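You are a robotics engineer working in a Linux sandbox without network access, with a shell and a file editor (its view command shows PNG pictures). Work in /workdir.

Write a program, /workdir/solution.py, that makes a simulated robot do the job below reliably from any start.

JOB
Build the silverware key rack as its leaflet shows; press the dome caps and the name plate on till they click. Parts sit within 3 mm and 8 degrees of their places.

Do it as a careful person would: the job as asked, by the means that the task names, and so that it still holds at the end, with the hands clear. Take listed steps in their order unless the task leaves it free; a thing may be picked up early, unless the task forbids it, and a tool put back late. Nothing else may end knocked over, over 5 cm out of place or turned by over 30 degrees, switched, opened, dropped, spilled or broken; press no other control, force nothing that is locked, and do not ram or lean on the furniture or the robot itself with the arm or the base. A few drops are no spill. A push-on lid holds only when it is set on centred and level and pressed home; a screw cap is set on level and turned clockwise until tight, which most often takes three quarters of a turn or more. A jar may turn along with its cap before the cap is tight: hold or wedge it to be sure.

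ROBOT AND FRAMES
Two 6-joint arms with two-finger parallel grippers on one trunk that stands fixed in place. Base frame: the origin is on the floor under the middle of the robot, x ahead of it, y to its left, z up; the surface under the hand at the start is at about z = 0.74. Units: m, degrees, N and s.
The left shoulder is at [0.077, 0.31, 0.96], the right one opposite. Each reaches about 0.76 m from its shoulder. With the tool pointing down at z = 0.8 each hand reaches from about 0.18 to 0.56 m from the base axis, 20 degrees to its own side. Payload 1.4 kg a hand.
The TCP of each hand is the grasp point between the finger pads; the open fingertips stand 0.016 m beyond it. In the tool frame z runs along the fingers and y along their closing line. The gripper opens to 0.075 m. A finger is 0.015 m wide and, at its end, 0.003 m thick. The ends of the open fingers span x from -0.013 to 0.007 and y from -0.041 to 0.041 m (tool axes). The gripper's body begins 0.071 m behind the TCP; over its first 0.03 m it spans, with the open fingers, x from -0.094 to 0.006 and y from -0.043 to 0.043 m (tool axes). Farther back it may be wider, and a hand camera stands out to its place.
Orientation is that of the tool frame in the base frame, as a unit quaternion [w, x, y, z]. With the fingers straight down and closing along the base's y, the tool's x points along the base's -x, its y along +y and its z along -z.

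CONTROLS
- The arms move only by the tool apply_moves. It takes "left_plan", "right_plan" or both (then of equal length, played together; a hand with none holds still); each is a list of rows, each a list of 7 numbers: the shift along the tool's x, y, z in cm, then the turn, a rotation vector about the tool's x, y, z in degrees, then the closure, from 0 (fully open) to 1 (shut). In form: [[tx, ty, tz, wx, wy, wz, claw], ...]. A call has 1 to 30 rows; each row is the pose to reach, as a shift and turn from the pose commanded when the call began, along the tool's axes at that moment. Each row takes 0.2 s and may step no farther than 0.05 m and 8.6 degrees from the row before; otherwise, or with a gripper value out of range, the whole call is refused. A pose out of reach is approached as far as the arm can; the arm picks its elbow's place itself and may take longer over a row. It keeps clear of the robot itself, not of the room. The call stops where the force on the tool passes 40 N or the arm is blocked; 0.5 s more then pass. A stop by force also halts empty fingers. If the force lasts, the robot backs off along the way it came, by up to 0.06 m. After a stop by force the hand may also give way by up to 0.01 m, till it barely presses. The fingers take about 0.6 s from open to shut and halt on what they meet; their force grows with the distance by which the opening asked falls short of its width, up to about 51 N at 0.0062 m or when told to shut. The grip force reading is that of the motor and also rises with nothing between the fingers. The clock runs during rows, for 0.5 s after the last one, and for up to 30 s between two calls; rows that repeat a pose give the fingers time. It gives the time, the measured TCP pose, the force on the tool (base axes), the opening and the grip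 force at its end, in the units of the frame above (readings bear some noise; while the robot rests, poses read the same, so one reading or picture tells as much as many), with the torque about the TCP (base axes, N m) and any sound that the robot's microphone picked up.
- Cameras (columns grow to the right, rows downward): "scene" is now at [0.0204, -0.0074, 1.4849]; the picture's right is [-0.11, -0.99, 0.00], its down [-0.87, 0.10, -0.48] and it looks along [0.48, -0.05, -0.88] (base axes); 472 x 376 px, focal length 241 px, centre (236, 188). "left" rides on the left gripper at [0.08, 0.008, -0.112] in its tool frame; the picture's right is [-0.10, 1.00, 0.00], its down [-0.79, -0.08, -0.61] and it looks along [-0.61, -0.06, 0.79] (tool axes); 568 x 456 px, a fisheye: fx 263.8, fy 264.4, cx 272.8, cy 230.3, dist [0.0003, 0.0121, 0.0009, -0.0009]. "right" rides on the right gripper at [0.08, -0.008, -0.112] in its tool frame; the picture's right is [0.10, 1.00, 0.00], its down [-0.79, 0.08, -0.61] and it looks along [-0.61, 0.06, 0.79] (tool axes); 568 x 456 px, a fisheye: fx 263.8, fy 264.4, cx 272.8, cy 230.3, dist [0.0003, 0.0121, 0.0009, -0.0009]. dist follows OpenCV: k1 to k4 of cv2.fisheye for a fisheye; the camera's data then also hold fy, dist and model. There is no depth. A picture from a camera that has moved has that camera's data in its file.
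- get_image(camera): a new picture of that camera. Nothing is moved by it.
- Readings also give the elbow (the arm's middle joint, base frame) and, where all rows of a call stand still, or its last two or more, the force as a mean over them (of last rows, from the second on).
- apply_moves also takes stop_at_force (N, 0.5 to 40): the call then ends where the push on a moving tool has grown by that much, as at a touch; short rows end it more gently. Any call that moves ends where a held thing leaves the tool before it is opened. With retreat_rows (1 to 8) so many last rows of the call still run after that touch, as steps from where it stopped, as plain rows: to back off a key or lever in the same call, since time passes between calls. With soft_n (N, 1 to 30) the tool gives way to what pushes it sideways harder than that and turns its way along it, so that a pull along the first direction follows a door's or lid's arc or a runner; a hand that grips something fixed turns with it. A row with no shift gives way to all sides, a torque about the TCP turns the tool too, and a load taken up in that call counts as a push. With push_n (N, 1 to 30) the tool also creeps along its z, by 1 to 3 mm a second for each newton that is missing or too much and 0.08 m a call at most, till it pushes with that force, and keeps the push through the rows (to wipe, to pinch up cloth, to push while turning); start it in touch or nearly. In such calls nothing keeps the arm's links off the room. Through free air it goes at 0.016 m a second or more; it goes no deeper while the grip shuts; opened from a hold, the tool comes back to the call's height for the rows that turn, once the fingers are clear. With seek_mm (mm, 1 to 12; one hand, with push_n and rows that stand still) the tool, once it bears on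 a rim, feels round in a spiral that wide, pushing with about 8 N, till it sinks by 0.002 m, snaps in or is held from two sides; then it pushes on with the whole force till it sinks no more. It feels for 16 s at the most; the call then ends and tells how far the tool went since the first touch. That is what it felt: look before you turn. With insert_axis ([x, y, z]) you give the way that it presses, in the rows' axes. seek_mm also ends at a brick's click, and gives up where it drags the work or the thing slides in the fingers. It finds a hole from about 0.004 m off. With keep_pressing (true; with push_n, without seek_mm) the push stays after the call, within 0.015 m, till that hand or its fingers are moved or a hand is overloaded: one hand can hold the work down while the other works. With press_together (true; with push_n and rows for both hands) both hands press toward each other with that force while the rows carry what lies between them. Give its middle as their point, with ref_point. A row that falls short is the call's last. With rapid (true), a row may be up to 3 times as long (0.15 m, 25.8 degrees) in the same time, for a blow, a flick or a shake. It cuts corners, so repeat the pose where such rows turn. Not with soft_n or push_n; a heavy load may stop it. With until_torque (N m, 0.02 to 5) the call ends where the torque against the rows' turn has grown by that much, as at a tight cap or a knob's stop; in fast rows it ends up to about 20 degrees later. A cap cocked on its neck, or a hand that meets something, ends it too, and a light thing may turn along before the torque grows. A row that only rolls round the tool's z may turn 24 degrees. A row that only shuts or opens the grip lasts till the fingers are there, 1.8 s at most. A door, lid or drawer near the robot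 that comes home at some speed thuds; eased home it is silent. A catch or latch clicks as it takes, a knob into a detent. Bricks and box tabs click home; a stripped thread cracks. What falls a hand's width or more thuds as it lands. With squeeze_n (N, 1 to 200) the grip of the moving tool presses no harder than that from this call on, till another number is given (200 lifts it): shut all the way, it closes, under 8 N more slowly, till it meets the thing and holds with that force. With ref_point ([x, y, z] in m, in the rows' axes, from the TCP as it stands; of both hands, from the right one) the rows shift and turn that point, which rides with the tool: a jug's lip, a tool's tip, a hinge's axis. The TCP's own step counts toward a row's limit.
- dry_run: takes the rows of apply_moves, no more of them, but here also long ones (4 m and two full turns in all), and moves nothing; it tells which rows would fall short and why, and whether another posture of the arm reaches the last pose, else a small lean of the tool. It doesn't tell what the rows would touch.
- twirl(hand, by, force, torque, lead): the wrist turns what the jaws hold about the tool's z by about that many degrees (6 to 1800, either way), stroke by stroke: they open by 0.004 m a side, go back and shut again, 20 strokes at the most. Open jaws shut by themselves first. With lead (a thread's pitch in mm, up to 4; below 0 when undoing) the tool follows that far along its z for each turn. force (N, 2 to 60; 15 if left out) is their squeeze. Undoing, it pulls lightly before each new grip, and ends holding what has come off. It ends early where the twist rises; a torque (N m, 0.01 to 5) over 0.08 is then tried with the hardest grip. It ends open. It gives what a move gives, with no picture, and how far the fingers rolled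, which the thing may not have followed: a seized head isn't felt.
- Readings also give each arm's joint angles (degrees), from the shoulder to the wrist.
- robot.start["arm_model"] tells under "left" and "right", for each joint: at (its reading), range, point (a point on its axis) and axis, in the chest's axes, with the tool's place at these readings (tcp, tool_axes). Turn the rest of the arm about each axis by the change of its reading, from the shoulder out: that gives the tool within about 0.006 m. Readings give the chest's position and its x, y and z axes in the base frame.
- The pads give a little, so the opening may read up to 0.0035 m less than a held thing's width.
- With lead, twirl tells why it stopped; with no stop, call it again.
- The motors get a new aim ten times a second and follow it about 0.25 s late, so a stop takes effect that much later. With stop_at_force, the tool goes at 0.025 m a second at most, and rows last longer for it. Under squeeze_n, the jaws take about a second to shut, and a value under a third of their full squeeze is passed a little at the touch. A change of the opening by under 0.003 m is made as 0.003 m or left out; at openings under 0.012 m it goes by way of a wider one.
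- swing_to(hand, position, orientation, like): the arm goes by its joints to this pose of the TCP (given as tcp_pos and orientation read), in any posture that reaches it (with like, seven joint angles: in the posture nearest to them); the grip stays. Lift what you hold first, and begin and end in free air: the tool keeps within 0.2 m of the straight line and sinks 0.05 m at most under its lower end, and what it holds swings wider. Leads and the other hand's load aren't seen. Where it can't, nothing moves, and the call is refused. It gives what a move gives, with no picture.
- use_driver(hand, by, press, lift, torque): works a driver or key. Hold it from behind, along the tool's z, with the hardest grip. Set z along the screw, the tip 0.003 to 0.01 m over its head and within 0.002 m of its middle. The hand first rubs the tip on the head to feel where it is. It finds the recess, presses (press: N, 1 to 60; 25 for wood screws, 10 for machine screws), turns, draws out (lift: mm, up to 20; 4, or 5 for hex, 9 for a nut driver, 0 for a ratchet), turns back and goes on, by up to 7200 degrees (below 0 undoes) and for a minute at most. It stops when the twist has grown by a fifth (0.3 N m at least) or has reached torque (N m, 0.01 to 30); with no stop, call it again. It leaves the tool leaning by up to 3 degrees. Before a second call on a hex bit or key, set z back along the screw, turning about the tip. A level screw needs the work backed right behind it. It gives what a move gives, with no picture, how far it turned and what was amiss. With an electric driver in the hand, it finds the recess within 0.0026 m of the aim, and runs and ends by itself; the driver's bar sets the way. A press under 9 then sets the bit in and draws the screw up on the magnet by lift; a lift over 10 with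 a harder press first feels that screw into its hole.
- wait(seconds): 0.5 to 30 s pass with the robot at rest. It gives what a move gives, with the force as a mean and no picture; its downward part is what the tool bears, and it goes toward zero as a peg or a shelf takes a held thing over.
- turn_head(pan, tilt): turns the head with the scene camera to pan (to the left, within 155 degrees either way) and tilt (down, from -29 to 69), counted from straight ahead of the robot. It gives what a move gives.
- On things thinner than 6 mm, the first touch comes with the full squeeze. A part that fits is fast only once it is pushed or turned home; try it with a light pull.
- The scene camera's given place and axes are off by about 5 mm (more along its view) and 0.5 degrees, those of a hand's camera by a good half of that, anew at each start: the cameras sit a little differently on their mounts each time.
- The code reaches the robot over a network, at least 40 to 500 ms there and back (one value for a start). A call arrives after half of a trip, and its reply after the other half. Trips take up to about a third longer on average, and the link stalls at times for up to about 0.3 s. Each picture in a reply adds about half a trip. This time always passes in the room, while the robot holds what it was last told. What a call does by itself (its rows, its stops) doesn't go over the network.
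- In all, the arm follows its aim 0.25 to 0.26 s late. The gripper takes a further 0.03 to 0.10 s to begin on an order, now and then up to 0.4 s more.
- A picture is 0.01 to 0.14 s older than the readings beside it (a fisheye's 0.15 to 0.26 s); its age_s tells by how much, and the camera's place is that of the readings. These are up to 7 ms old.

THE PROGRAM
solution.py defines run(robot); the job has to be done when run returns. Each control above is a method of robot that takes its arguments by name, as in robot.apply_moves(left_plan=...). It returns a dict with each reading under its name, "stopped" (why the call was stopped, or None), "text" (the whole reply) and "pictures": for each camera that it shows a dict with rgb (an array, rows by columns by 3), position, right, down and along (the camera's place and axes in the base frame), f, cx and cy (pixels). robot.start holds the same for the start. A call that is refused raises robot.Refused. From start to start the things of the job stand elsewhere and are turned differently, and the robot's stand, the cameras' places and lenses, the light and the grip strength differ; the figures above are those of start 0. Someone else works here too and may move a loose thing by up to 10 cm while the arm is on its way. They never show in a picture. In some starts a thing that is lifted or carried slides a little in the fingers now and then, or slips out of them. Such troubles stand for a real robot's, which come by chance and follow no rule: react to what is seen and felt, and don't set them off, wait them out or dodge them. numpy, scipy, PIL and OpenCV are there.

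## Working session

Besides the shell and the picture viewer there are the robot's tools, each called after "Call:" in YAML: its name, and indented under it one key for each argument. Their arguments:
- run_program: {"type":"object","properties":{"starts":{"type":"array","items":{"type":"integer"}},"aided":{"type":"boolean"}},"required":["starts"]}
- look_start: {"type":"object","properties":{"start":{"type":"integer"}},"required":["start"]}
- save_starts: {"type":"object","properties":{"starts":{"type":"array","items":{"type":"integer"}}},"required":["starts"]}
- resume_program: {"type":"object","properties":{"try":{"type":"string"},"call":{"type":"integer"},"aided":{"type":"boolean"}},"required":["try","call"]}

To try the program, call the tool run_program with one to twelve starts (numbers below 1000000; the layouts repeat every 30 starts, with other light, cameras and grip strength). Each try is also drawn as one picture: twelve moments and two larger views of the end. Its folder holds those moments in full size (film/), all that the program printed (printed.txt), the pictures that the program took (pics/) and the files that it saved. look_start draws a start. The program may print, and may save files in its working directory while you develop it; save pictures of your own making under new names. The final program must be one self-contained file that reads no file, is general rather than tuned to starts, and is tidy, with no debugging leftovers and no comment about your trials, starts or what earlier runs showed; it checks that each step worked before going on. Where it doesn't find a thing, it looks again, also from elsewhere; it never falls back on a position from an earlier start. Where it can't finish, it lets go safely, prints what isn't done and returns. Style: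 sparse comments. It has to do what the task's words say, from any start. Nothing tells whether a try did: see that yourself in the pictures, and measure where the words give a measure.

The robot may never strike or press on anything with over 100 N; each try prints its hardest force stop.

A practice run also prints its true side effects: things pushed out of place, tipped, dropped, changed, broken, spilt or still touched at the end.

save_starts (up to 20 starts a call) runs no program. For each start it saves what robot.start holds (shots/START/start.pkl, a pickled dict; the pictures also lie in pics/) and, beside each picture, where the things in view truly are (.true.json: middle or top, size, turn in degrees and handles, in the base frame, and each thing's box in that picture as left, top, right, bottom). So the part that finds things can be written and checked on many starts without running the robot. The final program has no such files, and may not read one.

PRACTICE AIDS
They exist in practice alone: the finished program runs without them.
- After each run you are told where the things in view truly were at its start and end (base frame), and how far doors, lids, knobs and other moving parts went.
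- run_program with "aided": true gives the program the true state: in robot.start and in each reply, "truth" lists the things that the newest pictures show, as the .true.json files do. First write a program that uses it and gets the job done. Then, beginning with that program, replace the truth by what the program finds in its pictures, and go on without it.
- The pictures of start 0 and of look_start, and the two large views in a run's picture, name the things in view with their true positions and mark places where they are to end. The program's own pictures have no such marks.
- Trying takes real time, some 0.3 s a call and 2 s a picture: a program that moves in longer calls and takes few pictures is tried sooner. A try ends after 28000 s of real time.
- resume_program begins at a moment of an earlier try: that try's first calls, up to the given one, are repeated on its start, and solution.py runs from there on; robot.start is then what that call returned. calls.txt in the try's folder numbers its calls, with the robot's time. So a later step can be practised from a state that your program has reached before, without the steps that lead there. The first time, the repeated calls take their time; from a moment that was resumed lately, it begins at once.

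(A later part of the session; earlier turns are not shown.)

```bash
cd /workdir && cat src/e_see.py src/f_plan.py
```

```text
# ---------------------------------------------------------------- finding parts

LEVEL = [5 * MM] * 3 + [1e-3, 1e-3, 0.1]


class Part:
    def __init__(self, shape, T, match=0, weakest=0):
        self.shape, self.T, self.match = shape, T, match
        self.score = match + (weakest - match) * (0.3 if shape is CAP or tilt(T) < 45 * DEG else 0.7)

    @property
    def body(self):
        return apply(self.T, self.shape.body)

    @property
    def middle(self):
        return apply(self.T, self.shape.body.mean(0))


def measure(shape, T, view, reach):
    """Looks for a part's outline: edge points, pixels per metre, offsets and clarity."""
    points, tangents = shape.edges(apply(inv(T), view.eye))
    points = apply(T, points)
    shown = view.sees(points)
    if shown.sum() < 6:
        return points[:0], points[:0], np.zeros(0), np.zeros(0)
    uv, normal, slope = view.lines(points[shown], tangents[shown] @ T[:3, :3].T)
    if shape is CAP:
        offset, clear = view.step_edges(view.metal, uv, normal, reach, 0.2, 2)
        bore = shape.sections(apply(inv(T), points[shown])) == 3
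        if bore.any():
            offset[bore], clear[bore] = view.step_edges(-view.light, uv[bore], normal[bore], reach, 0.15, 2)
    else:
        offset, clear = view.any_edges(uv, normal, reach)
    return points[shown], slope, offset, clear


def fit(shape, T, views, doubt, reaches=(5, 4, 3, 2, 2), floor=None, about=None):
    """Fits a part's outline to pictures, starting from pose T.

    `doubt` is how far it may be from there, in shift and in turn about its middle or a given point of it.
    With `floor`, its lowest point rests on the heights that this function gives.
    """
    pivot = pose(shape.body.mean(0) if about is None else about)
    start = now = T @ pivot
    information = np.diag(np.repeat(doubt, 6 // len(doubt)) ** -2.0)
    for reach in reaches:
        T = now @ inv(pivot)
        points, slope, offset, clear = [np.concatenate(part) for part in
                                        zip(*[measure(shape, T, view, reach) for view in views])]
        H = np.c_[slope, np.cross(points - now[:3, 3], slope)]
        fixed, pull = information.copy(), information @ gap(start, now)
        if floor:
            body = apply(T, shape.body)
            height = body[:, 2] - floor(body)
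            row = np.r_[Z, np.cross(body[height.argmin()] - now[:3, 3], Z)]
            fixed += np.outer(row, row) / (0.7 * MM) ** 2
            pull -= row * height.min() / (0.7 * MM) ** 2
        step, scale = np.zeros(6), reach / 3
        for _ in range(3):
            weighted = H.T * clear / (1 + ((offset - H @ step) / scale) ** 2) / (1.5 * scale) ** 2
            step = np.linalg.solve(fixed + weighted @ H, pull + weighted @ offset)
        now = nudge(now, step)
    T = now @ inv(pivot)
    return Part(shape, T, *rate(shape, T, views))


def agreement(shape, T, view, field, poses):
    """How well each outline point of a part near T lies on an edge, for several poses; also its weight."""
    points, tangents = shape.edges(apply(inv(T), view.eye))
    uv, ahead = [view.project(p @ poses[:, :3, :3].transpose(0, 2, 1) + poses[:, None, :3, 3])
                 for p in (points, points + 1e-4 * tangents)]
    angle = 2 * np.arctan2(*(ahead - uv).transpose(2, 0, 1)[::-1])
    on_edge = -(view.sample(field, uv) * np.dstack([np.cos(angle), np.sin(angle)])).sum(-1)
    uv0 = view.project(apply(T, points))
    crowd = np.exp(-((uv0[:, None] - uv0) ** 2).sum(-1) / 2.5 ** 2).sum(1)
    return on_edge, (view.sample(view.free, uv) > 0.9) / crowd, shape.sections(points)


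def rate(shape, T, views):
    """How well the pictures bear out a part's outline, from 0 to 1: in all, and where they do so least."""
    hits, total = np.zeros(3), np.zeros(3)
    for view in views:
        on_edge, weight, section = agreement(shape, T, view, view.grain, T[None])
        hits += np.bincount(section % 3, (on_edge * weight)[0], 3)
        total += np.bincount(section % 3, weight[0], 3)
    return hits.sum() / (total.sum() + 5), (hits / (total + 3)).min()


def refine(part, views, floor):
    """Fits a flat part again from the tilts that suit the pictures best, and from lying level."""
    shape, pivot = part.shape, pose(part.shape.PIVOT)
    at = part.T @ pivot
    angles = np.arange(-27, 28, 3) * DEG
    poses = np.array([at @ pose(w=w) @ inv(pivot) for w in grid(angles, angles, [0]).reshape(-1, 3)])
    score = 0
    for view in views:
        on_edge, weight, _ = agreement(shape, part.T, view, blur(view.grain, 1.5), poses)
        score += (on_edge * weight).sum(1).reshape(len(angles), -1)
    starts = [poses[i * len(angles) + j] for i, j in peaks(score, 3, 2)]
    found = [part] + [fit(shape, T, views, (5 * MM, 0.08), floor=floor) for T in starts]
    best = max(found, key=lambda part: part.score)
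    if tilt(best.T) < 30 * DEG:
        T = pose(apply(best.T, shape.PIVOT), Z * heading(best.T[:3, 0])) @ inv(pivot)
        level = fit(shape, T, views, LEVEL, floor=floor)
        if level.score > best.score - 0.04:
            return level
    return best


def peaks(score, count, apart):
    """Indices of the highest separate values of a map."""
    score, out = score.copy(), []
    for _ in range(count):
        at = np.unravel_index(score.argmax(), score.shape)
        out.append(at)
        cv2.circle(score, (int(at[1]), int(at[0])), apart, -9, -1)
    return out


def outline_guesses(shape, rests, view, clean, centre, radius, floor, cache, count=4):
    """Slides the level edges of a part, lying each way, over the picture laid out on level planes."""
    cell, rise, margin = 2 * MM, 4 * MM, 36
    half = int(radius / cell)
    size = 2 * half + 1

    def response(level, direction):
        if level not in cache:
            span = np.arange(-2 * (half + margin), 2 * (half + margin) + 1) * cell / 2
            uv = view.project(grid(centre[0] + span, centre[1] + span, [TABLE + level * rise])[:, :, 0])
            field = edge_field(blur(view.sample(view.rgb, uv), 0.6), 0.03) * view.sample(clean, uv)[..., None]
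            cache[level] = blur(field, 1.2)[::2, ::2]
        if (level, direction) not in cache:
            angle = direction * np.pi / 6
            cache[level, direction] = cache[level] @ np.float32([np.cos(angle), -np.sin(angle)])
        return cache[level, direction]

    best, which, poses = np.full((size, size), -9, np.float32), np.zeros((size, size), int), []
    for rest in rests:
        rest = rest @ pose(-shape.body.mean(0))
        rest[2, 3] += floor - apply(rest, shape.body)[:, 2].min()
        points, tangents = shape.edges(apply(inv(rest), Z * 2))
        points, tangents = apply(rest, points), tangents @ rest[:3, :3].T
        level = np.abs(tangents[:, 2]) < 0.55
        level &= ~np.triu(norm(points[:, None, :2] - points[:, :2], axis=-1) < 1.5 * MM, 1).any(1)
        for yaw in np.arange(0, 360, 5) * DEG:
            spin = turn(Z, yaw)
            cells = np.round((apply(spin, points[level]) - TABLE * Z) / [cell, cell, rise]).astype(int)
            directions = np.round((heading(tangents[level].T) + yaw) / np.pi * 12).astype(int) % 12
            score = np.zeros_like(best)
            for (i, j, k), direction in zip((cells + [margin, margin, 0]).tolist(), directions.tolist()):
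                score += response(k, direction)[i:i + size, j:j + size]
            score /= level.sum() + 10
            which[score > best] = len(poses)
            best = np.maximum(best, score)
            poses.append(spin @ rest)
    return [pose((*(centre[:2] + (np.array(at) - half) * cell), 0)) @ poses[which[at]]
            for at in peaks(best, count, 10) if best[at] > 0.08]


def cap_guesses(view, centre, radius, floor, count=8):
    """Round spots of a cap's size that are yellower than what lies around them."""
    span = np.arange(-radius - 0.02, radius + 0.02, MM)
    spots = grid(centre[0] + span, centre[1] + span, [floor + 7 * MM])[:, :, 0]
    uv = view.project(spots)
    reach = norm(grid(*[np.arange(-16, 17)] * 2), axis=-1)
    brass = cv2.morphologyEx(view.sample(view.metal, uv), cv2.MORPH_TOPHAT, np.uint8(reach < 16))
    inside, around = (reach > 3) & (reach < 8.5), (reach > 12.5) & (reach < 16)
    score = cv2.filter2D(np.minimum(brass, 0.5) * view.sample(view.free, uv), -1,
                         np.float32(inside / inside.sum() - around / around.sum()))
    return [spots[at] for at in peaks(score, count, 12) if score[at] > 0.17]


def bore_contrast(poses, view):
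    """How much darker a cap's bore is than the even face around it, for several poses."""
    rings = np.vstack([arc(r * MM, r * MM, 0, 360, 12)[0] for r in (2.2, 5.5, 7)])
    uv = view.project(rings @ poses[:, :3, :3].transpose(0, 2, 1) + poses[:, None, :3, 3])
    light = view.sample(view.light, uv)
    low, high = np.percentile(light[:, 12:], [15, 85], axis=1)
    shows = (unit(poses[:, :3, 3] - view.eye) * poses[:, :3, 2]).sum(1) > 0.25
    shows &= view.sample(view.free, uv).min(1) > 0.5
    return shows * (low - np.percentile(light[:, :12], 35, axis=1) - 0.5 * (high - low) - 0.05)


def fit_cap(middle, views, floor):
    """Fits a cap near a point: upright, tipped, or turned so that its bore shows."""
    def lying(yaw, angle):
        return pose(middle, Z * yaw * DEG) @ turn(X, angle * DEG) @ pose(-CAP.PIVOT)

    found = [fit(CAP, lying(0, 0), views, (8 * MM, 0.01), (6, 4, 3, 2), floor)]
    middle = apply(found[0].T, CAP.PIVOT)
    starts = [lying(yaw, angle) for angle in (30, 90) for yaw in range(0, 360, 45)]
    turned = [lying(yaw, angle) for angle in (90, 150) for yaw in range(0, 360, 30)] + [lying(0, 180)]
    for view in views:
        facing = [T for T in turned if unit(middle - view.eye) @ T[:3, 2] > 0.3]
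        poses = np.array([nudge(T, d) for T in facing for d in grid(*[np.arange(-4, 5) * MM] * 2, [0]).reshape(-1, 3)])
        contrast = bore_contrast(poses, view).reshape(len(facing), -1)
        starts += [poses[i * 81 + row.argmax()] for i, row in enumerate(contrast) if row.max() > 0.1]
    found += [fit(CAP, T, views, (3 * MM, 0.12), (3, 3, 2), floor) for T in starts]
    bores = np.array([bore_contrast(np.array([part.T for part in found]), view) for view in views])
    bores = np.clip(bores, -0.2, 0.2).sum(0) / np.maximum((bores != 0).sum(0), 1)
    return found[np.argmax([part.match - 0.05 * (part is not found[0]) for part in found] + bores)]


def distinct(parts, least):
    """The best of each group of overlapping finds."""
    out = []
    for part in sorted(parts, key=lambda part: -part.score):
        apart = (12 if part.shape is CAP else 20) * MM
        if part.score > least and all(norm(part.middle - other.middle) > apart for other in out):
            out.append(part)
    return out


def detect(world, views, shapes, centre, radius):
    """The parts of these shapes that the pictures show around a point."""
    low, floor = TABLE + 4 * MM, world.support
    if shapes == [CAP]:
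        spots = [Part(CAP, pose(p - CAP.PIVOT), 1, 1) for view in views for p in cap_guesses(view, centre, radius, low)]
        return distinct([fit_cap(spot.middle, views, floor) for spot in distinct(spots, 0)], 0.42)
    rough = []
    for view in views:
        cache, clean = {}, view.free.copy()
        for name in world.known:
            T = world.slab(name)
            outline = view.project(apply(T, slab_edges(name, apply(inv(T), view.eye))[0]))
            cv2.polylines(clean, [np.int32(outline.round())], True, 0, 5)
        if shapes == [PLATE]:
            clean *= cv2.dilate(np.uint8(view.yellow > view.brass), np.ones((9, 9)))
        for shape in shapes:
            for rests in shape.rests():
                for T in outline_guesses(shape, rests, view, clean, centre, radius, low, cache):
                    ray = view.eye - apply(T, shape.PIVOT)
                    for lift in (4 * MM, -4 * MM) + (16 * MM,) * (shape is PLATE):
                        start = nudge(T, ray * lift / ray[2])
                        if shape is PLATE:
                            rough.append(fit(shape, start @ turn(Z, np.pi), [view], LEVEL))
                        rough.append(fit(shape, start, [view], LEVEL) if shape is PLATE else fit(shape, start, [view], (6 * MM, 0.12), floor=floor))
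    found = []
    for shape in shapes:
        rests = None if shape is PLATE else floor
        for part in distinct([part for part in rough if part.shape is shape], 0.2)[:8]:
            found.append(refine(fit(shape, part.T, views, (5 * MM, 0.1), floor=rests), views, rests))
    return distinct(found, 0.4)


# ---------------------------------------------------------------- planning

class Planner:
    """Chooses grasps and places that the arm reaches without touching anything else."""
    BACKWARD, FORWARD = -35 * DEG, 45 * DEG

    def __init__(self, world, arm, obstacles):
        self.world, self.arm, self.obstacles = world, arm, obstacles

    def reaches(self, T, rise=25 * MM):
        return all(self.arm.solve(nudge(T, Z * h), 3 * DEG) is not None for h in (rise, 0))

    def headroom(self, T, opening):
        points = apply(T, hand_points(opening))
        return (points[:, 2] - self.world.support(points, 2 * MM)).min()

    def room(self, T, opening, width):
        if self.headroom(T, opening) < -0.5 * MM:
            return -1
        return hand_clearance(T, self.obstacles, opening, width)

    def in_sight(self, T):
        """How far the obstacles stay from the line between camera and fingertips."""
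        line = apply(T, PAD + np.linspace(0.15, 0.6, 10)[:, None] * (EYE - PAD))
        return norm(self.obstacles[:, None] - line, axis=-1).min()

    def over(self, shape, seat, held):
        """The best tool pose that has a part, held so, on its seat; None if there is none."""
        width = shape.holds()[0][2]
        spins = np.arange(0, 360, 15) * DEG if shape is CAP else [0]
        poses = [seat @ turn(Z, spin) @ inv(held) for spin in spins]
        if shape is CAP:
            rooms = [min(self.room(T, width + 8 * MM, width), self.in_sight(T) - 5 * MM) for T in poses]
            poses = [poses[i] for i in np.argsort(rooms)[::-1] if rooms[i] > MM]
        return next((T for T in poses if self.reaches(T)), None)

    def exact_grasp(self, part, seat):
        """A grasp of a level part with which it can go straight to its seat."""
        shape = part.shape
        if tilt(part.T) > 4 * DEG:
            return None
        toward = self.arm.chain.points[0] - part.middle
        for pitch in np.array([0, 6, -6, 12, -12]) * DEG:
            options = []
            for point, line, width, opening in shape.holds()[:None if shape is CAP else 1]:
                for side in (1,) if isinstance(shape, Hook) else (1, -1):
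                    grip = tool_pose(point + shape.LIFT * Z, heading(side * line) + np.pi / 2)
                    grip = grip @ turn(Y, -pitch) @ pose(-PAD)
                    T = part.T @ grip
                    room = self.room(T, opening, width)
                    options.append((min(room, 6 * MM) + MM * (T[:3, 0] @ unit(toward)), room, grip, opening))
            for _, room, grip, opening in sorted(options, key=lambda option: -option[0]):
                if room > 2 * MM and self.reaches(part.T @ grip) and self.over(shape, seat, inv(grip)) is not None:
                    return grip, opening
        return None

    def righting(self, up):
        """The pitch that brings a held part most upright, given its top in tool axes, and the tilt left."""
        wanted = np.arctan2(-up[0], -up[2])
        pitch = np.clip(wanted, self.BACKWARD, self.FORWARD)
        return wanted - pitch, max(abs(wanted - pitch), abs(np.arcsin(up[1])) - 20 * DEG)

    def any_grasp(self, part):
        """The grasp from which a part can be set down most upright."""
        options = []
        pitches, rolls = np.arange(-35, 46, 5) * DEG, np.array([0, 8, -8, 15, -15, 22, -22]) * DEG
        for rank, (point, line, width, opening) in enumerate(part.shape.holds()):
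            for y in np.outer([1, -1], part.T[:3, :3] @ line):
                base = pose(apply(part.T, point))
                z = unit(y * y[2] - Z)
                base[:3, :3] = np.array([np.cross(y, z), y, z]).T
                for roll, pitch in itertools.product(rolls, pitches):
                    T = base @ turn(Y, -pitch) @ turn(X, roll) @ pose(-PAD)
                    if abs(T[2, 1]) < 0.42:
                        left = self.righting(T[:3, :3].T @ part.T[:3, 2])[1]
                        cost = (2 * max(left - 8 * DEG, 0) + abs(roll) + abs(T[2, 1]) + 0.4 * abs(pitch)
                                + (part.shape is not CAP) * rank)
                        options += [(cost + 40 * lift, nudge(T, Z * lift), width, opening)
                                    for lift in np.array([2, 4, 6]) * MM]
        options.sort(key=lambda option: option[0])
        for least in (4 * MM, 1.5 * MM):
            for cost, T, width, opening in options:
                if least > 2 * MM and cost > options[0][0] + 0.8:
                    break
                if (self.room(T, opening, width) > least and self.reaches(T, 15 * MM)
                        and hand_clearance(T, part.body, opening, opening) > 2 * MM):
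                    return inv(part.T) @ T, opening
        raise Trouble(f'no way to grasp the {part.shape.name}')

    def put_down(self, held, seat):
        """A tool pose that sets a held part on free table, better placed for fitting than it was."""
        shape, up = held.shape, held.T[:3, 2]
        lacking = self.righting(up)[0]
        shoulder = self.arm.chain.points[0]
        spots = [np.array([x, shoulder[1] + y, TABLE]) for x in (0.33, 0.29, 0.37) for y in (0, -0.04, 0.04, -0.08, 0.08)]
        for ease, spot in itertools.product(np.array([0, 5, 12]) * DEG, spots):
            options = []
            for yaw in np.arange(0, 360, 15) * DEG:
                upright = Rotation.align_vectors([Z], [up])[0].as_rotvec()
                T = turn(Z, yaw) @ pose(w=upright) @ turn(Y, lacking + ease * np.sign(lacking))
                body = apply(T @ held.T, shape.body)
                T = nudge(T, spot - [*body[:, :2].mean(0), body[:, 2].min()] + 1.5 * MM * Z)
                T = nudge(T, Z * max(0, 0.5 * MM - self.headroom(T, self.arm.opening + 12 * MM)))
                body = apply(T @ held.T, shape.body)
                if (norm(body[::4, None, :2] - self.obstacles[::3, :2], axis=-1).min() > 25 * MM
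                        and self.world.support(body, 25 * MM).max() == TABLE
                        and self.room(T, 45 * MM, 0) > 8 * MM and self.reaches(T)):
                    across = abs(T[:3, 0] @ unit((shoulder - spot) * [1, 1, 0]))
                    options.append((across if abs(lacking) > 30 * DEG else abs(self.arm.solve(T)[5]), T))
            for _, T in sorted(options, key=lambda option: option[0]):
                if abs(lacking) > 30 * DEG or self.exact_grasp(Part(shape, level(T @ held.T, shape)), seat):
                    return T
        raise Trouble('no free place on the table')


def level(T, shape):
    """How a part that is let go nearly upright comes to lie on the table."""
    T = pose(apply(T, shape.PIVOT), Z * heading(T[:3, 0])) @ pose(-shape.PIVOT)
    T[2, 3] = TABLE
    return T


def flat(place):
    return pose((place[0], place[1], TABLE + SLABS['plank'][2]), Z * place[2])


def plank_route(start, goal, obstacles):
    """Places (x, y, yaw) through which the plank can slide to the goal, turning where there is room."""
    routes = []
    twist = wrap(goal[2] - start[2])
    for x, y, share, angle in itertools.product((0.32, 0.335), np.arange(-0.14, 0.2, 0.03), (0, 1),
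                                                (twist, twist - 2 * np.pi * np.sign(twist))):
        stops = np.array([start, [x, y, start[2]], [x, y, start[2] + angle], [*goal[:2], start[2] + angle]])
        if share:
            stops = stops[[0, 3]]
        lengths = norm(np.diff(stops, axis=0) * [1, 1, 0.15], axis=1)
        route = np.vstack([np.linspace(a, b, int(d / 0.02) + 2)[1:] for a, b, d in zip(stops, stops[1:], lengths)])
        cost = lengths.sum()
        for place in route:
            T = flat(place)
            inside = (SLABS['plank'][:2] - np.abs(apply(inv(T), obstacles)[:, :2])).min(1).max()
            nearest = apply(T, np.c_[CORNERS * SLABS['plank'][:2], np.zeros(4)])[:, 0].min()
            cost += 3 * max(inside + 0.012, 0) + 10 * max(inside, 0) + 20 * max(0.16 - nearest, 0)
        routes.append((cost, route))
    return min(routes, key=lambda route: route[0])[1]


def plank_grasp(arms, start, route):
    """The pinch across two pins that takes the plank farthest along a route: arm, grip, opening, places."""
    pinches = [(stud - 18.4 * MM * Y, camera, 56 * MM, 3) for stud in STUDS for camera in (0, np.pi)]
    pinches += [(stud - 38 * MM * Y, camera, 30 * MM, 0) for stud in STUDS for camera in (np.pi / 2, -np.pi / 2)]
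    options = []
    for arm, (point, camera, opening, firmness), pitch in itertools.product(arms, pinches, (0, 12, 24, 36, -12, -24)):
        grip = tool_pose(point + 8 * MM * Z, camera) @ turn(Y, -pitch * DEG) @ pose(-PAD)
        last, count = arm.solve(nudge(flat(start) @ grip, 0.02 * Z), 4 * DEG), 0
        for place in route if last is not None else ():
            q = arm.solve(nudge(flat(place) @ grip, 0.01 * Z), 4 * DEG)
            if q is None or np.abs(q - last).max() > 1:
                break
            last, count = q, count + 1
        if count:
            options.append((count + firmness - 20 * abs(point[0]) - abs(pitch) / 12, arm, grip, opening, route[:count]))
    if not options:
        raise Trouble('the plank is out of reach')
    return max(options, key=lambda option: option[0])[1:]
```

```bash
cd /workdir && cat src/g_job.py exp/dbg.py exp/e1.py build.py; cat dev/u7.py dev/mo.py dev/ds.py; tail -30 runs/014_start0/calls.txt
```

```text
# ---------------------------------------------------------------- the job

class Job:
    BENCH = np.array([0.285, 0.02, np.pi / 2])

    def __init__(self, robot):
        self.robot = robot
        self.world = World(robot)
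        self.left, self.right = self.world.arms
        self.loose = []
        self.fitted = []
        self.rails = np.zeros((0, 3))

    @property
    def plank(self):
        if 'plank' not in self.world.known:
            raise Trouble('the plank has moved')
        return self.world.slab('plank')

    def planner(self, arm, without=None):
        plank = self.world.slab('plank')
        points = [apply(plank, PINS[:, [0, 1, 3]]), self.rails]
        points += [apply(plank, part.body) for part in self.fitted]
        points += [part.body for part in self.loose if part is not without]
        return Planner(self.world, arm, np.vstack(points))

    # ------------------------------------------------------------ looking

    def look(self, arm):
        view = arm.picture()
        free = view.free.copy()
        if arm.held:
            view.hide(apply(arm.tool, arm.held.body), 5)
        for part in self.fitted:
            view.hide(apply(self.world.slab('plank'), part.body))
        view.found = self.world.match(arm, view)
        view.free = free
        return view

    def look_at(self, arm, target, swing=0, distance=0.2):
        self.call(arm)
        if not arm.held and arm.closure:
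            arm.closure = 0
        arm.travel(arm.gaze(target, swing * DEG, distance))
        return self.look(arm)

    def overview(self):
        """Finds with the head camera whichever slabs are not known."""
        for arm in self.world.arms:
            arm.park()
        self.robot.turn_head(pan=0, tilt=55)
        self.robot.wait(seconds=0.5)
        for name, place in find_slabs(View(self.robot.get_image(camera='scene')['pictures']['scene'])).items():
            if name not in self.world.known:
                self.world.put(name, place, 10 * MM, 2 * DEG)

    def call(self, arm):
        """Clears the other arm out of this one's way."""
        for other in self.world.arms:
            if other is not arm and other.tool[2, 3] < 0.97:
                other.park()

    def survey(self, arm, shapes, centre):
        views = [self.look_at(arm, centre + [0.02, 0, 0], swing, 0.26) for swing in (-25, 25)]
        return detect(self.world, views, shapes, centre, 0.2)

    def inspect(self, arm, shapes, centre):
        views = [self.look_at(arm, centre, swing) for swing in (-40, 40)]
        return detect(self.world, views, shapes, centre, 0.07)

    # ------------------------------------------------------------ the plank

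    def find_plank(self, arm):
        """Looks at the plank and tells from its pins which way round it lies."""
        world = self.world
        for swing in (0, 30, -30):
            if 'plank' not in world.known:
                world.pins[:] = False
                self.overview()
            if 'plank' in world.known:
                view = self.look_at(arm, self.plank[:3, 3], swing, 0.24)
            if 'plank' in world.known:
                spots = blur(view.yellow, 1) - blur(view.yellow, 8)
                pins = [apply(self.plank @ turn(Z, spin), PINS[:, [0, 1, 3]] * [1, 1, 0.5]) for spin in (0, np.pi)]
                shows = [view.sample(spots, view.project(p)) @ view.sees(p) / (view.sees(p).sum() + 1) for p in pins]
                if abs(shows[1] - shows[0]) > 0.05:
                    world.x[World.SLOT['plank']][2] += np.pi * np.argmax(shows)
                    world.pins[:] = True
                    return
        raise Trouble('the plank is not to be found')

    def drag_plank(self):
        """Slides the plank as far toward the bench place as one grasp allows."""
        world = self.world
        start = world.x[World.SLOT['plank']].copy()
        boards = [apply(world.slab(name), slab_edges(name, Z, 0.01)[0]) for name in world.known - {'plank'}]
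        route = plank_route(start, self.BENCH, np.vstack(boards + [part.body[::8] for part in self.loose] + [[X]]))
        arm, grip, opening, route = plank_grasp(world.arms, start, route)
        self.call(arm)
        arm.grip(opening)
        arm.travel(nudge(self.plank @ grip, 0.02 * Z))
        for height, within in ((3 * MM, 3 * MM), (0, 1.5 * MM)):
            self.look(arm)
            arm.settle(nudge(self.plank @ grip, height * Z), within)
        arm.grip(0)
        with contextlib.suppress(Trouble):
            arm.go(*[nudge(flat(place) @ grip, -3 * MM * Z) for place in route], step=0.025)
        T = arm.tool @ inv(grip)
        world.put('plank', [*T[:2, 3], heading(T[:3, 0])], 6 * MM, 5 * DEG)
        arm.grip(opening)
        arm.go(arm.raised(arm.tool, 0.04))
        arm.grip(0.075)
        return arm

    def bring_plank(self):
        """Slides the plank to where both hands reach every seat from straight above."""
        arm = self.right
        for _ in range(8):
            self.find_plank(arm)
            off = self.world.x[World.SLOT['plank']] - self.BENCH
            if norm(off[:2]) < 15 * MM and abs(wrap(off[2])) < 12 * DEG:
                return
            arm = self.drag_plank()
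        raise Trouble('the plank could not be brought within reach')

    # ------------------------------------------------------------ handling parts

    def in_hand(self, arm, view):
        """Measures again how the held part sits in the fingers."""
        held, camera = arm.held, view.T
        view.T = arm.mount
        loose = 0.01 if held.shape is CAP else 0.06
        doubt = (1.5 * MM, 0.5 * MM, 1.5 * MM, loose / 3, loose, loose / 3)
        arm.held = fit(held.shape, held.T, [view], doubt, about=apply(inv(held.T), PAD))
        view.T = camera

    def pick(self, arm, part, grip, opening):
        arm.grip(opening)
        arm.travel(arm.raised(part.T @ grip, 25 * MM))
        for within in (3 * MM, 1 * MM):
            view = self.look(arm)
            part = fit(part.shape, part.T, [view], [2 * MM] * 3 + [0.005, 0.005, 0.03], floor=self.world.support)
            if part.match < 0.3:
                raise Trouble(f'the {part.shape.name} has moved')
            arm.settle(part.T @ grip, within)
        arm.grip(0)
        view = self.look(arm)
        part = fit(part.shape, part.T, [view], [3 * MM] * 3 + [0.01, 0.01, 0.05], floor=self.world.support)
        arm.held = Part(part.shape, inv(arm.tool) @ part.T)
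        arm.go(arm.raised(arm.tool, 30 * MM))
        self.in_hand(arm, self.look(arm))

    def let_go(self, arm, wider=12 * MM):
        arm.grip(arm.opening + wider)
        arm.held = None
        arm.go(arm.raised(arm.tool, 40 * MM), step=0.02)

    def set_down(self, arm, seat):
        T = self.planner(arm).put_down(arm.held, seat)
        arm.travel(arm.raised(T, 25 * MM))
        self.in_hand(arm, self.look(arm))
        arm.settle(T, 3 * MM)
        middle = apply(arm.tool, arm.held.middle)
        self.let_go(arm)
        return middle
import pickle as _pk, os as _os, sys as _sys, time as _time
np.set_printoptions(suppress=True, precision=1, linewidth=200)
class D:
    n=0; job=None; truth={}; views=[]; fits=[]
def _draw(im,v,P,c):
    for p in v.project(P):
        if np.all(np.abs(p)<2000): cv2.circle(im,(int(round(p[0]*2+.5)),int(round(p[1]*2+.5))),0,c,-1)
def _save(v):
    im=cv2.resize(np.clip(v.rgb*1.15,0,255).astype(np.uint8)[:330],None,fx=2,fy=2,interpolation=cv2.INTER_CUBIC)
    for P,c in v.marks: _draw(im,v,P,c)
    cv2.imwrite(f'v{v.n:03d}.jpg',im[...,::-1],[cv2.IMWRITE_JPEG_QUALITY,88])
_vi=View.__init__
def _v(self,p): _vi(self,p);self.raw=p
View.__init__=_v
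_look=Job.look
def _l(self,arm):
    v=_look(self,arm);D.n+=1;v.n=D.n;v.marks=[];w=self.world
    for n in w.known:
        T=w.slab(n);e=apply(inv(T),v.eye);v.marks.append((apply(T,slab_edges(n,e)[0]),(255,0,255)))
        if n=='plank': v.marks.append((apply(T,pin_edges(PINS,e)[0]),(0,255,255)))
    _pk.dump(dict(pic=dict(v.raw,rgb=cv2.imencode('.png',v.raw['rgb'])[1]),T=v.T,free=np.packbits(v.free>0),x=w.x,P=w.P,known=w.known,pins=w.pins,tool=arm.tool,mount=arm.mount,side=arm.side,q=arm.q,opening=arm.opening,truth=D.truth,held=arm.held and (arm.held.shape.name,arm.held.T)),open(f'v{D.n:03d}.pkl','wb'))
    _save(v);print(f'[v{D.n} {arm.side[0]} t{arm.reply["clock"]:.0f}]',{k[0]:f'{a}/{b}' for k,(a,b) in v.found.items()},'tcp',arm.tool[:3,3]*1e3,'open %.1f'%(arm.opening*1e3))
    return v
Job.look=_l
def mark(v,p):
    v.marks.append((apply(p.T,p.shape.edges(apply(inv(p.T),v.eye))[0]),(0,90,255)));_save(v)
_detect=detect
def detect(world,views,*a):
    F=_detect(world,views,*a)
    for p in F:
        for v in views: mark(v,p)
    print('  detect',[(p.shape.name,(p.middle*1e3).round().tolist(),int(tilt(p.T)/DEG),round(float(p.score),2)) for p in F])
    return F
class Rob:
    def __init__(s,r): s.r=r;s.start=r.start;s.Refused=r.Refused
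    def __getattr__(s,n):
        def f(**k):
            g=getattr(s.r,n)(**k)
            if g.get('truth'): D.truth=g['truth']
            if g.get('stopped'): print('  STOPPED',n,g['stopped'])
            for l in g.get('text','').split('\n'):
                if any(x in l.lower() for x in ('sound','click','heard','thud')): print('  TEXT',l[:200])
            return g
        return f
def truth(key):
    P=[t for t in D.truth if 'plank' in t['name']]
    for t in D.truth:
        if key in t['name'] and 'board' not in t['name']:
            s=''
            if P and 'plank' not in key:
                T=pose((*P[0]['centre'][:2],0.749),Z*P[0]['yaw']*DEG);p=apply(inv(T),t['centre'])*1e3
                if abs(p[0])>150 or abs(p[1])>110: continue
                s=f"rel {p} {wrap((t['yaw']-P[0]['yaw'])*DEG)/DEG:.0f}"
            print('  TRUE',t['name'],t['centre'],t['yaw'],t.get('tilt'),t.get('foot_top_z'),s)
_inh=Job.in_hand
def _ih(self,arm,view):
    try: return _inh(self,arm,view)
    finally:
        h=arm.held
        if h:
            mark(view,Part(h.shape,arm.tool@h.T));g=inv(h.T)
            print('  held: pad at',apply(g,PAD)*1e3,'up',h.T[:3,2]/DEG,'match %.2f'%h.match)
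Job.in_hand=_ih
def wrapm(cls,name):
    f=getattr(cls,name)
    def g(self,*a,**k):
        print('>',name,*[x.side for x in a if isinstance(x,Arm)]);return f(self,*a,**k)
    setattr(cls,name,g)
for n in ('pick','set_down','drag_plank','overview','let_go'): wrapm(Job,n)
def save_state(j,name,**k):
    w=j.world
    _pk.dump(dict(x=w.x,P=w.P,known=w.known,pins=w.pins,start={k:j.robot.start[k] for k in ('arm_model','chest position')},loose=[(p.shape.name,p.T) for p in j.loose],fitted=[(p.shape.name,p.T) for p in j.fitted],rails=j.rails,
      arms=[dict({k:v for k,v in a.__dict__.items() if k in ('trim','closure','mount','shadows','aim','seen_at')},held=a.held and (a.held.shape.name,a.held.T)) for a in w.arms],extra=k),open(name+'.pkl','wb'))
    print('STATE',name,'clock',max(a.reply['clock'] for a in w.arms))
SH={s.name:s for s in (FORK,SPOON,PLATE,CAP)}
def load_state(robot,path):
    S=_pk.load(open(path,'rb'));r=Rob(robot);r.start=dict(robot.wait(seconds=0.5),**S['start']);j=Job(r);w=j.world
    w.x[:]=S['x'];w.P=S['P'];w.known=S['known'];w.pins=S['pins'];j.rails=S['rails']
    j.loose=[Part(SH[n],T) for n,T in S['loose']];j.fitted=[Part(SH[n],T) for n,T in S['fitted']]
    for a,d in zip(w.arms,S['arms']):
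        h=d.pop('held');a.__dict__.update(d);a.held=h and Part(SH[h[0]],h[1])
    return j,S['extra']
def run(robot):
    j=Job(Rob(robot));w=j.world;j.overview();print(w.known)
    j.loose+=j.survey(j.left,[FORK,SPOON],w.slab('hook board')[:3,3])
    j.loose+=j.survey(j.right,[CAP],w.slab('trim board')[:3,3])
    j.bring_plank();truth('plank')
    save_state(j,'s1')
    arm=j.right;seat=pose(PLATE_SEAT)
    part=j.survey(arm,[PLATE],w.slab('trim board')[:3,3])[0]
    for k in range(3):
        part=j.inspect(arm,[PLATE],part.middle)[0];truth('plate')
        pl=j.planner(arm);g=pl.exact_grasp(part,j.plank@seat);print('exact',g is not None)
        j.pick(arm,part,*(g or pl.any_grasp(part)))
        if g: break
        part=Part(PLATE,pose(j.set_down(arm,j.plank@seat)))
    T=j.planner(arm).over(PLATE,j.plank@pose(PLATE_SEAT+Z*.02),arm.held.T);arm.travel(T);j.in_hand(arm,j.look(arm));truth("plate");save_state(j,"s2")
import sys,glob
parts=[f for f in sorted(glob.glob('/workdir/src/[a-y]_*.py'))]
src=''.join(open(f).read() for f in parts)
open('/workdir/dev/sol.py','w').write(src)
if len(sys.argv)>1:
    if sys.argv[1]!='final': src+='\n\n'+open('/workdir/exp/dbg.py').read()+'\n'+open(f'/workdir/exp/{sys.argv[1]}.py').read()
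    open('/workdir/solution.py','w').write(src)
from ds import *
ims=[]
def err(p,t):
    if p.shape is CAP: return np.r_[(apply(p.T,CAP.PIVOT)-t['p'])*1e3,tilt(p.T)/DEG-t.get('tilt',0)]
    c={'fork':[0,-.0165,.021],'spoon':[0,-.0195,.021],'plate':[0,0,.002]}[p.shape.name]
    return np.r_[(apply(p.T,c)-t['p'])*1e3,tilt(p.T)/DEG-t.get('tilt',0),wrap(heading(p.T[:3,0])-t['yw'])/DEG if t.get('tilt',0)<45 else 0]
kind=sys.argv[1];side='left' if kind=='hook' else 'right'
b='hook board' if side=='left' else 'trim board'
groups=[(0,1),(2,3),(4,5)] if sys.argv[2]=='2' else [(i,) for i in range(6)]
def show(p,v,tag): ims.append(crop(v,v.project(apply(p.T,p.shape.edges(apply(inv(p.T),v.eye))[0])),200,extra=tag))
for st in map(int,sys.argv[3:]) if sys.argv[3:] else STS:
    V=[]
    for w,v in replay(st):
        if v.arm.side!=side or v.d['tag']=='plank' or b not in w.known: continue
        V.append(v);i=len(V)-1
        g=[g for g in groups if g[-1]==i]
        if not g: continue
        vs=[V[k] for k in g[0]]
        t0=time.time();F=detect(w,vs,{'hook':[FORK,SPOON],'cap':[CAP],'plate':[PLATE]}[kind],w.slab(b)[:3,3],.2);dt=time.time()-t0
        T=true_things(v,kind,b);o=[]
        T+=[t for t in true_things(vs[0],kind,b) if all(norm(t['p']-u['p'])>.01 for u in T)]
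        for t in T:
            m=[p for p in F if norm(err(p,t)[:3])<(25 if side=='left' else 10)]
            if not m:
                if any(v.sees(t['p']+np.array([[1,0,0],[-1,0,0],[0,1,0],[0,-1,0]])*(.012 if kind=='cap' else .035)).all() for v in vs): o.append(f"MISS {t['name'][:5]} t{t.get('tilt',0):.0f}"); [ims.append(crop(v,v.project(t['p'][None]),200,half=25 if kind=='cap' else 70,extra=f'{st} {i} MISS')) for v in vs]
                continue
            p=m[0];F.remove(p);e=err(p,t);bad=p.shape.name not in t['name'] or norm(e[:3])>(4 if kind!='cap' else 5) or abs(e[3:]).max()>(8 if kind!='cap' else 36)
            o.append(f'{p.score:.2f}'+(f" BAD {p.shape.name} t{t.get('tilt',0):.0f} {e}" if bad else ''))
            if bad: [show(p,v,f'{st} {i}') for v in vs]
        for p in F:
            if T: show(p,v,f'{st} {i} FALSE {p.score:.2f}')
        print(st,i,*o,*[f'FALSE {p.shape.name} {p.score:.2f}' for p in F if T],f'({dt:.1f}s)')
if ims: sheet(ims[:32],8)
import sys,cv2,glob,numpy as np
# mo.py RUN n[:x0,y0,x1,y1] ... (pixel coords of the saved 2x pictures)
run=sys.argv[1];ims=[];A=sys.argv[2:];cols=2 if len(A)<=4 else 3;W=1500//cols
box=None
for a in A:
    n,*b=a.split(':');box=list(map(int,b[0].split(','))) if b else box
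    im=cv2.imread(glob.glob(f'/workdir/runs/{run}*/v{int(n):03d}.jpg')[0])
    if box: im=im[box[1]:box[3],box[0]:box[2]]
    im=cv2.resize(im,(W,W*im.shape[0]//im.shape[1]),interpolation=cv2.INTER_AREA if im.shape[1]>W else cv2.INTER_CUBIC);cv2.putText(im,n,(3,16),0,.6,(0,255,255),2);ims.append(im)
H=max(i.shape[0] for i in ims);ims=[np.pad(i,((0,H-i.shape[0]),(0,0),(0,0))) for i in ims]
while len(ims)%cols: ims.append(ims[0]*0)
cv2.imwrite('/tmp/a.png',np.vstack([np.hstack(ims[i:i+cols]) for i in range(0,len(ims),cols)]))
from mock import *
import glob
def load(st,run='011'):
    D=pickle.load(open(glob.glob(f'/workdir/runs/{run}_start{st}/data.pkl')[0],'rb'))
    r=R();r.start=D['start'];return D,r
STS=[34,36,38,41,48,49,52,53,57,59]
def crop(v,uv,size=300,half=None,extra=None,gain=1.3):
    c=(uv.min(0)+uv.max(0))/2;h=half or (uv.max(0)-uv.min(0)).max()/2+6;s=size/2/h
    M=np.array([[s,0,size/2-s*c[0]],[0,s,size/2-s*c[1]]])
    im=np.clip(cv2.warpAffine(v.rgb*gain,M,(size,size),flags=cv2.INTER_CUBIC),0,255).astype(np.uint8)
    for p in uv@M[:,:2].T+M[:,2]: cv2.circle(im,(int(round(p[0])),int(round(p[1]))),1,(0,80,255),-1)
    if extra: cv2.putText(im,extra,(2,12),0,0.4,(255,255,0))
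    return im
def sheet(ims,cols,out='/tmp/a.png'):
    ims=list(ims)
    while len(ims)%cols: ims.append(ims[0]*0)
    cv2.imwrite(out,np.vstack([np.hstack(ims[i:i+cols]) for i in range(0,len(ims),cols)])[...,::-1])
def replay(st,run='011',true_plank=True):
    D,r=load(st,run);w=World(r);f=find_slabs(View(D['scene']['pictures']['scene']))
    t=[x for x in D['scene']['truth'] if 'plank' in x['name']][0]
    if true_plank and abs(wrap(f['plank'][2]-t['yaw']*DEG))>1: f['plank'][2]+=np.pi
    for n in f: w.put(n,f[n],10*MM,2*DEG)
    for d in D['views']:
        a=w.arms[d['side']=='right'];a.note(d['reply']);r.get_image=lambda camera:{'pictures':{camera:d['pic']}}
        v=a.picture();v.found=w.register(a,v);v.d=d;v.arm=a;v.slabs={n:w.slab(n) for n in w.known}
        yield w,v
def overlay(v,extra=()):
    im=np.clip(v.rgb*1.2,0,255).astype(np.uint8)
    for n,T in v.slabs.items():
        P=apply(T,slab_edges(n,apply(inv(T),v.eye))[0]);P=P[v.sees(P)]
        for p in v.project(P): cv2.circle(im,(int(round(p[0])),int(round(p[1]))),0,(255,0,255),-1)
    for P in extra:
        for p in v.project(P): cv2.circle(im,(int(round(p[0])),int(round(p[1]))),0,(0,0,255),-1)
    return im[:320]
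def true_things(v,key,slab):
    tr=v.d['truth'];b=[x for x in tr if x['name'].endswith(slab)]
    if not b or slab not in v.slabs: return []
    b=b[0];T=pose((*b['centre'][:2],v.slabs[slab][2,3]),Z*b['yaw']*DEG)
    if T[:3,0]@v.slabs[slab][:3,0]<0: T=T@turn(Z,np.pi)
    C=v.slabs[slab]@inv(T)
    return [dict(x,p=apply(C,x['centre']),yw=x['yaw']*DEG+heading(C[:3,0])) for x in tr if key in x['name'] and 'board' not in x['name']]
SH={s.name:s for s in (FORK,SPOON,PLATE,CAP)}
def getview(run,n):
    d=pickle.load(open(glob.glob(f'/workdir/runs/{run}*/v{n:03d}.pkl')[0],'rb'))
    v=View(dict(d['pic'],rgb=cv2.imdecode(d['pic']['rgb'],1)));v.T=d['T'];v.free=np.unpackbits(d['free']).reshape(v.free.shape).astype(np.float32);v.d=d
    w=World(R(0));w.x[:]=d['x'];w.P=d['P'];w.known=d['known'];w.pins=d['pins'];v.slabs={n:w.slab(n) for n in w.known}
    v.arm=a=w.arms[d['side']=='right'];a.q=d['q'];a.seen_at=a.q.copy();a.mount=d['mount'];a.opening=d['opening'];a.held=d['held'] and Part(SH[d['held'][0]],d['held'][1])
    return w,v
def outline(p,v): return v.project(apply(p.T,p.shape.edges(apply(inv(p.T),v.eye))[0]))
34 85.5 s apply_moves
35 86.6 s turn_head
36 87.7 s wait
37 87.8 s get_image
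38 94.6 s apply_moves
39 94.7 s get_image
40 101.3 s apply_moves
41 102.7 s apply_moves
42 109.3 s apply_moves
43 109.4 s get_image
44 113.8 s apply_moves
45 117.4 s apply_moves
46 121.0 s apply_moves
47 121.1 s get_image
48 124.8 s apply_moves
49 128.4 s apply_moves
50 132.0 s apply_moves
51 133.4 s apply_moves
52 140.0 s apply_moves
53 141.6 s apply_moves
54 143.0 s apply_moves
55 144.4 s apply_moves
56 145.8 s apply_moves
57 148.4 s apply_moves
58 148.6 s get_image
59 153.3 s apply_moves
60 157.7 s apply_moves
61 157.8 s get_image
62 160.6 s apply_moves
63 160.7 s get_image
```

```bash
cd /workdir && python3 build.py && cd dev && python3 u7.py plate 2
```

```text
34 1 0.66 (1.0s)
34 3 0.65 BAD plate t0 [ 0.5 -4.5  0.   0.   0.6] (1.0s)
34 5 (0.6s)
36 1 0.67 (1.0s)
36 3 (0.6s)
36 5 0.56 (1.1s)
38 1 0.52 (0.7s)
38 3 0.60 (0.9s)
38 5 0.72 BAD plate t0 [-2.1  0.1  3.5  0.   0.2] (0.9s)
41 1 0.56 MISS name  t0 (1.0s)
41 3 0.62 FALSE plate 0.43 (1.0s)
41 5 0.70 (0.8s)
48 1 MISS name  t0 (0.7s)
48 3 0.78 (0.7s)
48 5 0.74 (0.8s)
49 1 0.61 (0.9s)
49 3 MISS name  t0 (0.6s)
49 5 0.66 (1.1s)
52 1 0.61 (0.7s)
52 3 0.69 BAD plate t0 [-3.3 -1.7  4.9  3.5 -2. ] (0.8s)
52 5 0.54 BAD plate t0 [-0.4  2.9  4.9 26.8  0.6] FALSE plate 0.43 (0.8s)
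53 1 0.64 (0.9s)
53 3 0.54 BAD plate t0 [ 5.   0.4 -1.   0.   0.2] (0.9s)
53 5 MISS name  t0 (0.7s)
57 1 0.49 BAD plate t0 [   0.1   -0.1    1.2    0.  -180. ] (0.8s)
57 3 MISS name  t0 (0.7s)
57 5 0.74 FALSE plate 0.53 FALSE plate 0.53 FALSE plate 0.45 (1.0s)
59 1 MISS name  t0 (0.6s)
59 3 0.78 BAD plate t0 [-0.5  7.   2.6  3.2  1.3] (0.9s)
59 5 MISS name  t0 FALSE plate 0.42 (0.7s)
```

```bash
cd /workdir && python3 dev/mo.py 014 13 14
```

```text
(no output)
```

View /tmp/a.png

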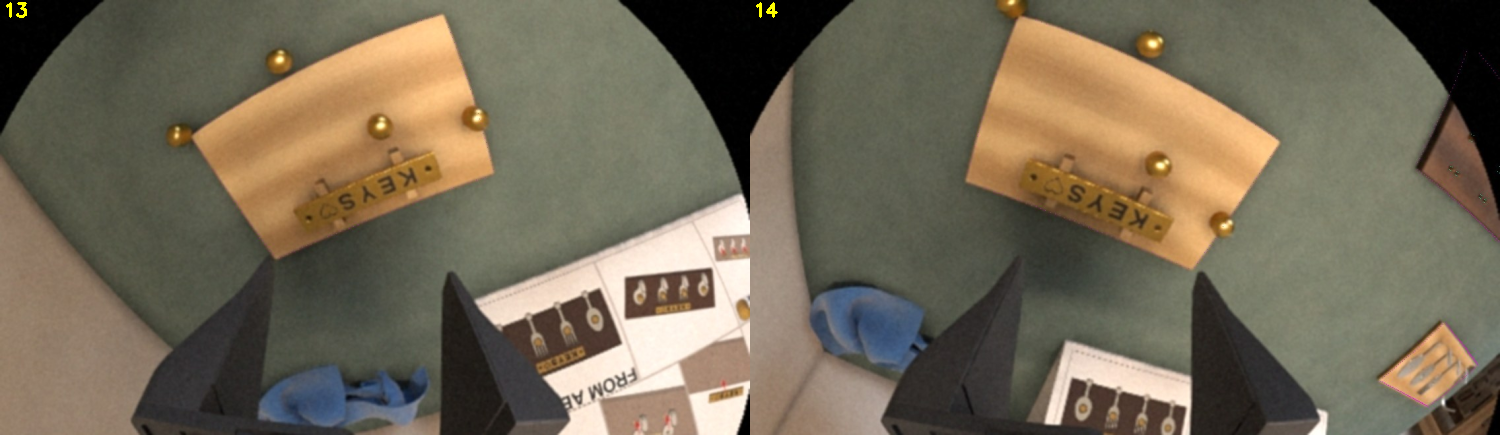

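```bash
cd /workdir && cat runs/014_start0/printed.txt | cut -c1-260; python3 dev/mo.py 014 3 4 12 13
```

```text
> overview
{'trim board', 'plank', 'hook board'}
[v1 l t13] {'p': '63/63', 'h': '157/174'} tcp [540.9 245.3 895.1] open 75.0
[v2 l t16] {'p': '69/69', 'h': '169/183'} tcp [543.6 250.8 890.9] open 75.0
  detect [('spoon', [530.0, 158.0, 758.0], 0, 0.69), ('fork', [537.0, 372.0, 757.0], 0, 0.6), ('spoon', [532.0, 219.0, 759.0], 0, 0.57), ('fork', [547.0, 278.0, 757.0], 0, 0.53), ('fork', [688.0, 68.0, 758.0], 44, 0.47)]
[v3 r t30] {'t': '151/155', 'p': '100/100'} tcp [ 504.9 -348.   894.2] open 75.0
[v4 r t33] {'t': '156/160', 'p': '86/86'} tcp [ 514.  -342.1  885.7] open 75.0
  detect [('cap', [497.0, -322.0, 757.0], 0, 0.7), ('cap', [423.0, -363.0, 749.0], 0, 0.67), ('cap', [517.0, -255.0, 757.0], 0, 0.66), ('cap', [428.0, -457.0, 752.0], 29, 0.54)]
[v5 r t37] {'t': '35/36', 'p': '181/182', 'h': '46/46'} tcp [514.1 -78.4 873.4] open 75.0
> drag_plank
[v6 r t44] {'p': '102/108'} tcp [ 503.6 -115.4  792.5] open 56.1
[v7 r t48] {'p': '81/82'} tcp [ 496.8 -111.2  767.4] open 56.1
  STOPPED apply_moves stopped in row 17 (right hand): the held thing left the tool; the commanded pose is now the measured one
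[v8 r t79] {'t': '25/29', 'h': '45/45'} tcp [402.   -9.4 873.9] open 74.8
> overview
[v9 r t95] {'p': '182/186', 'h': '42/42'} tcp [416.2 -13.3 868. ] open 74.8
> drag_plank
[v10 l t109] {'t': '33/34', 'p': '103/103', 'h': '59/60'} tcp [449.    6.2 789.5] open 56.1
[v11 l t121] {'t': '7/10', 'p': '73/74', 'h': '45/45'} tcp [447.6   1.2 767. ] open 56.1
[v12 l t148] {'p': '156/156', 'h': '56/56'} tcp [301.6   4.6 851.4] open 74.6
  TRUE key rack plank [0.29, 0.015, 0.749] 101.0 0 [0.74, 0.758] 
STATE s1 clock 148.4
[v13 r t158] {'t': '157/160'} tcp [ 517.6 -358.   898. ] open 74.8
[v14 r t161] {'t': '155/160', 'p': '21/22'} tcp [ 519.3 -350.1  885.2] open 74.8
  detect []
Traceback (most recent call last):
  File "solution.py", line 1466, in run
    part=j.survey(arm,[PLATE],w.slab('trim board')[:3,3])[0]
         ~~~~~~~~~~~~~~~~~~~~~~~~~~~~~~~~~~~~~~~~~~~~~~~~^^^
IndexError: list index out of range
```

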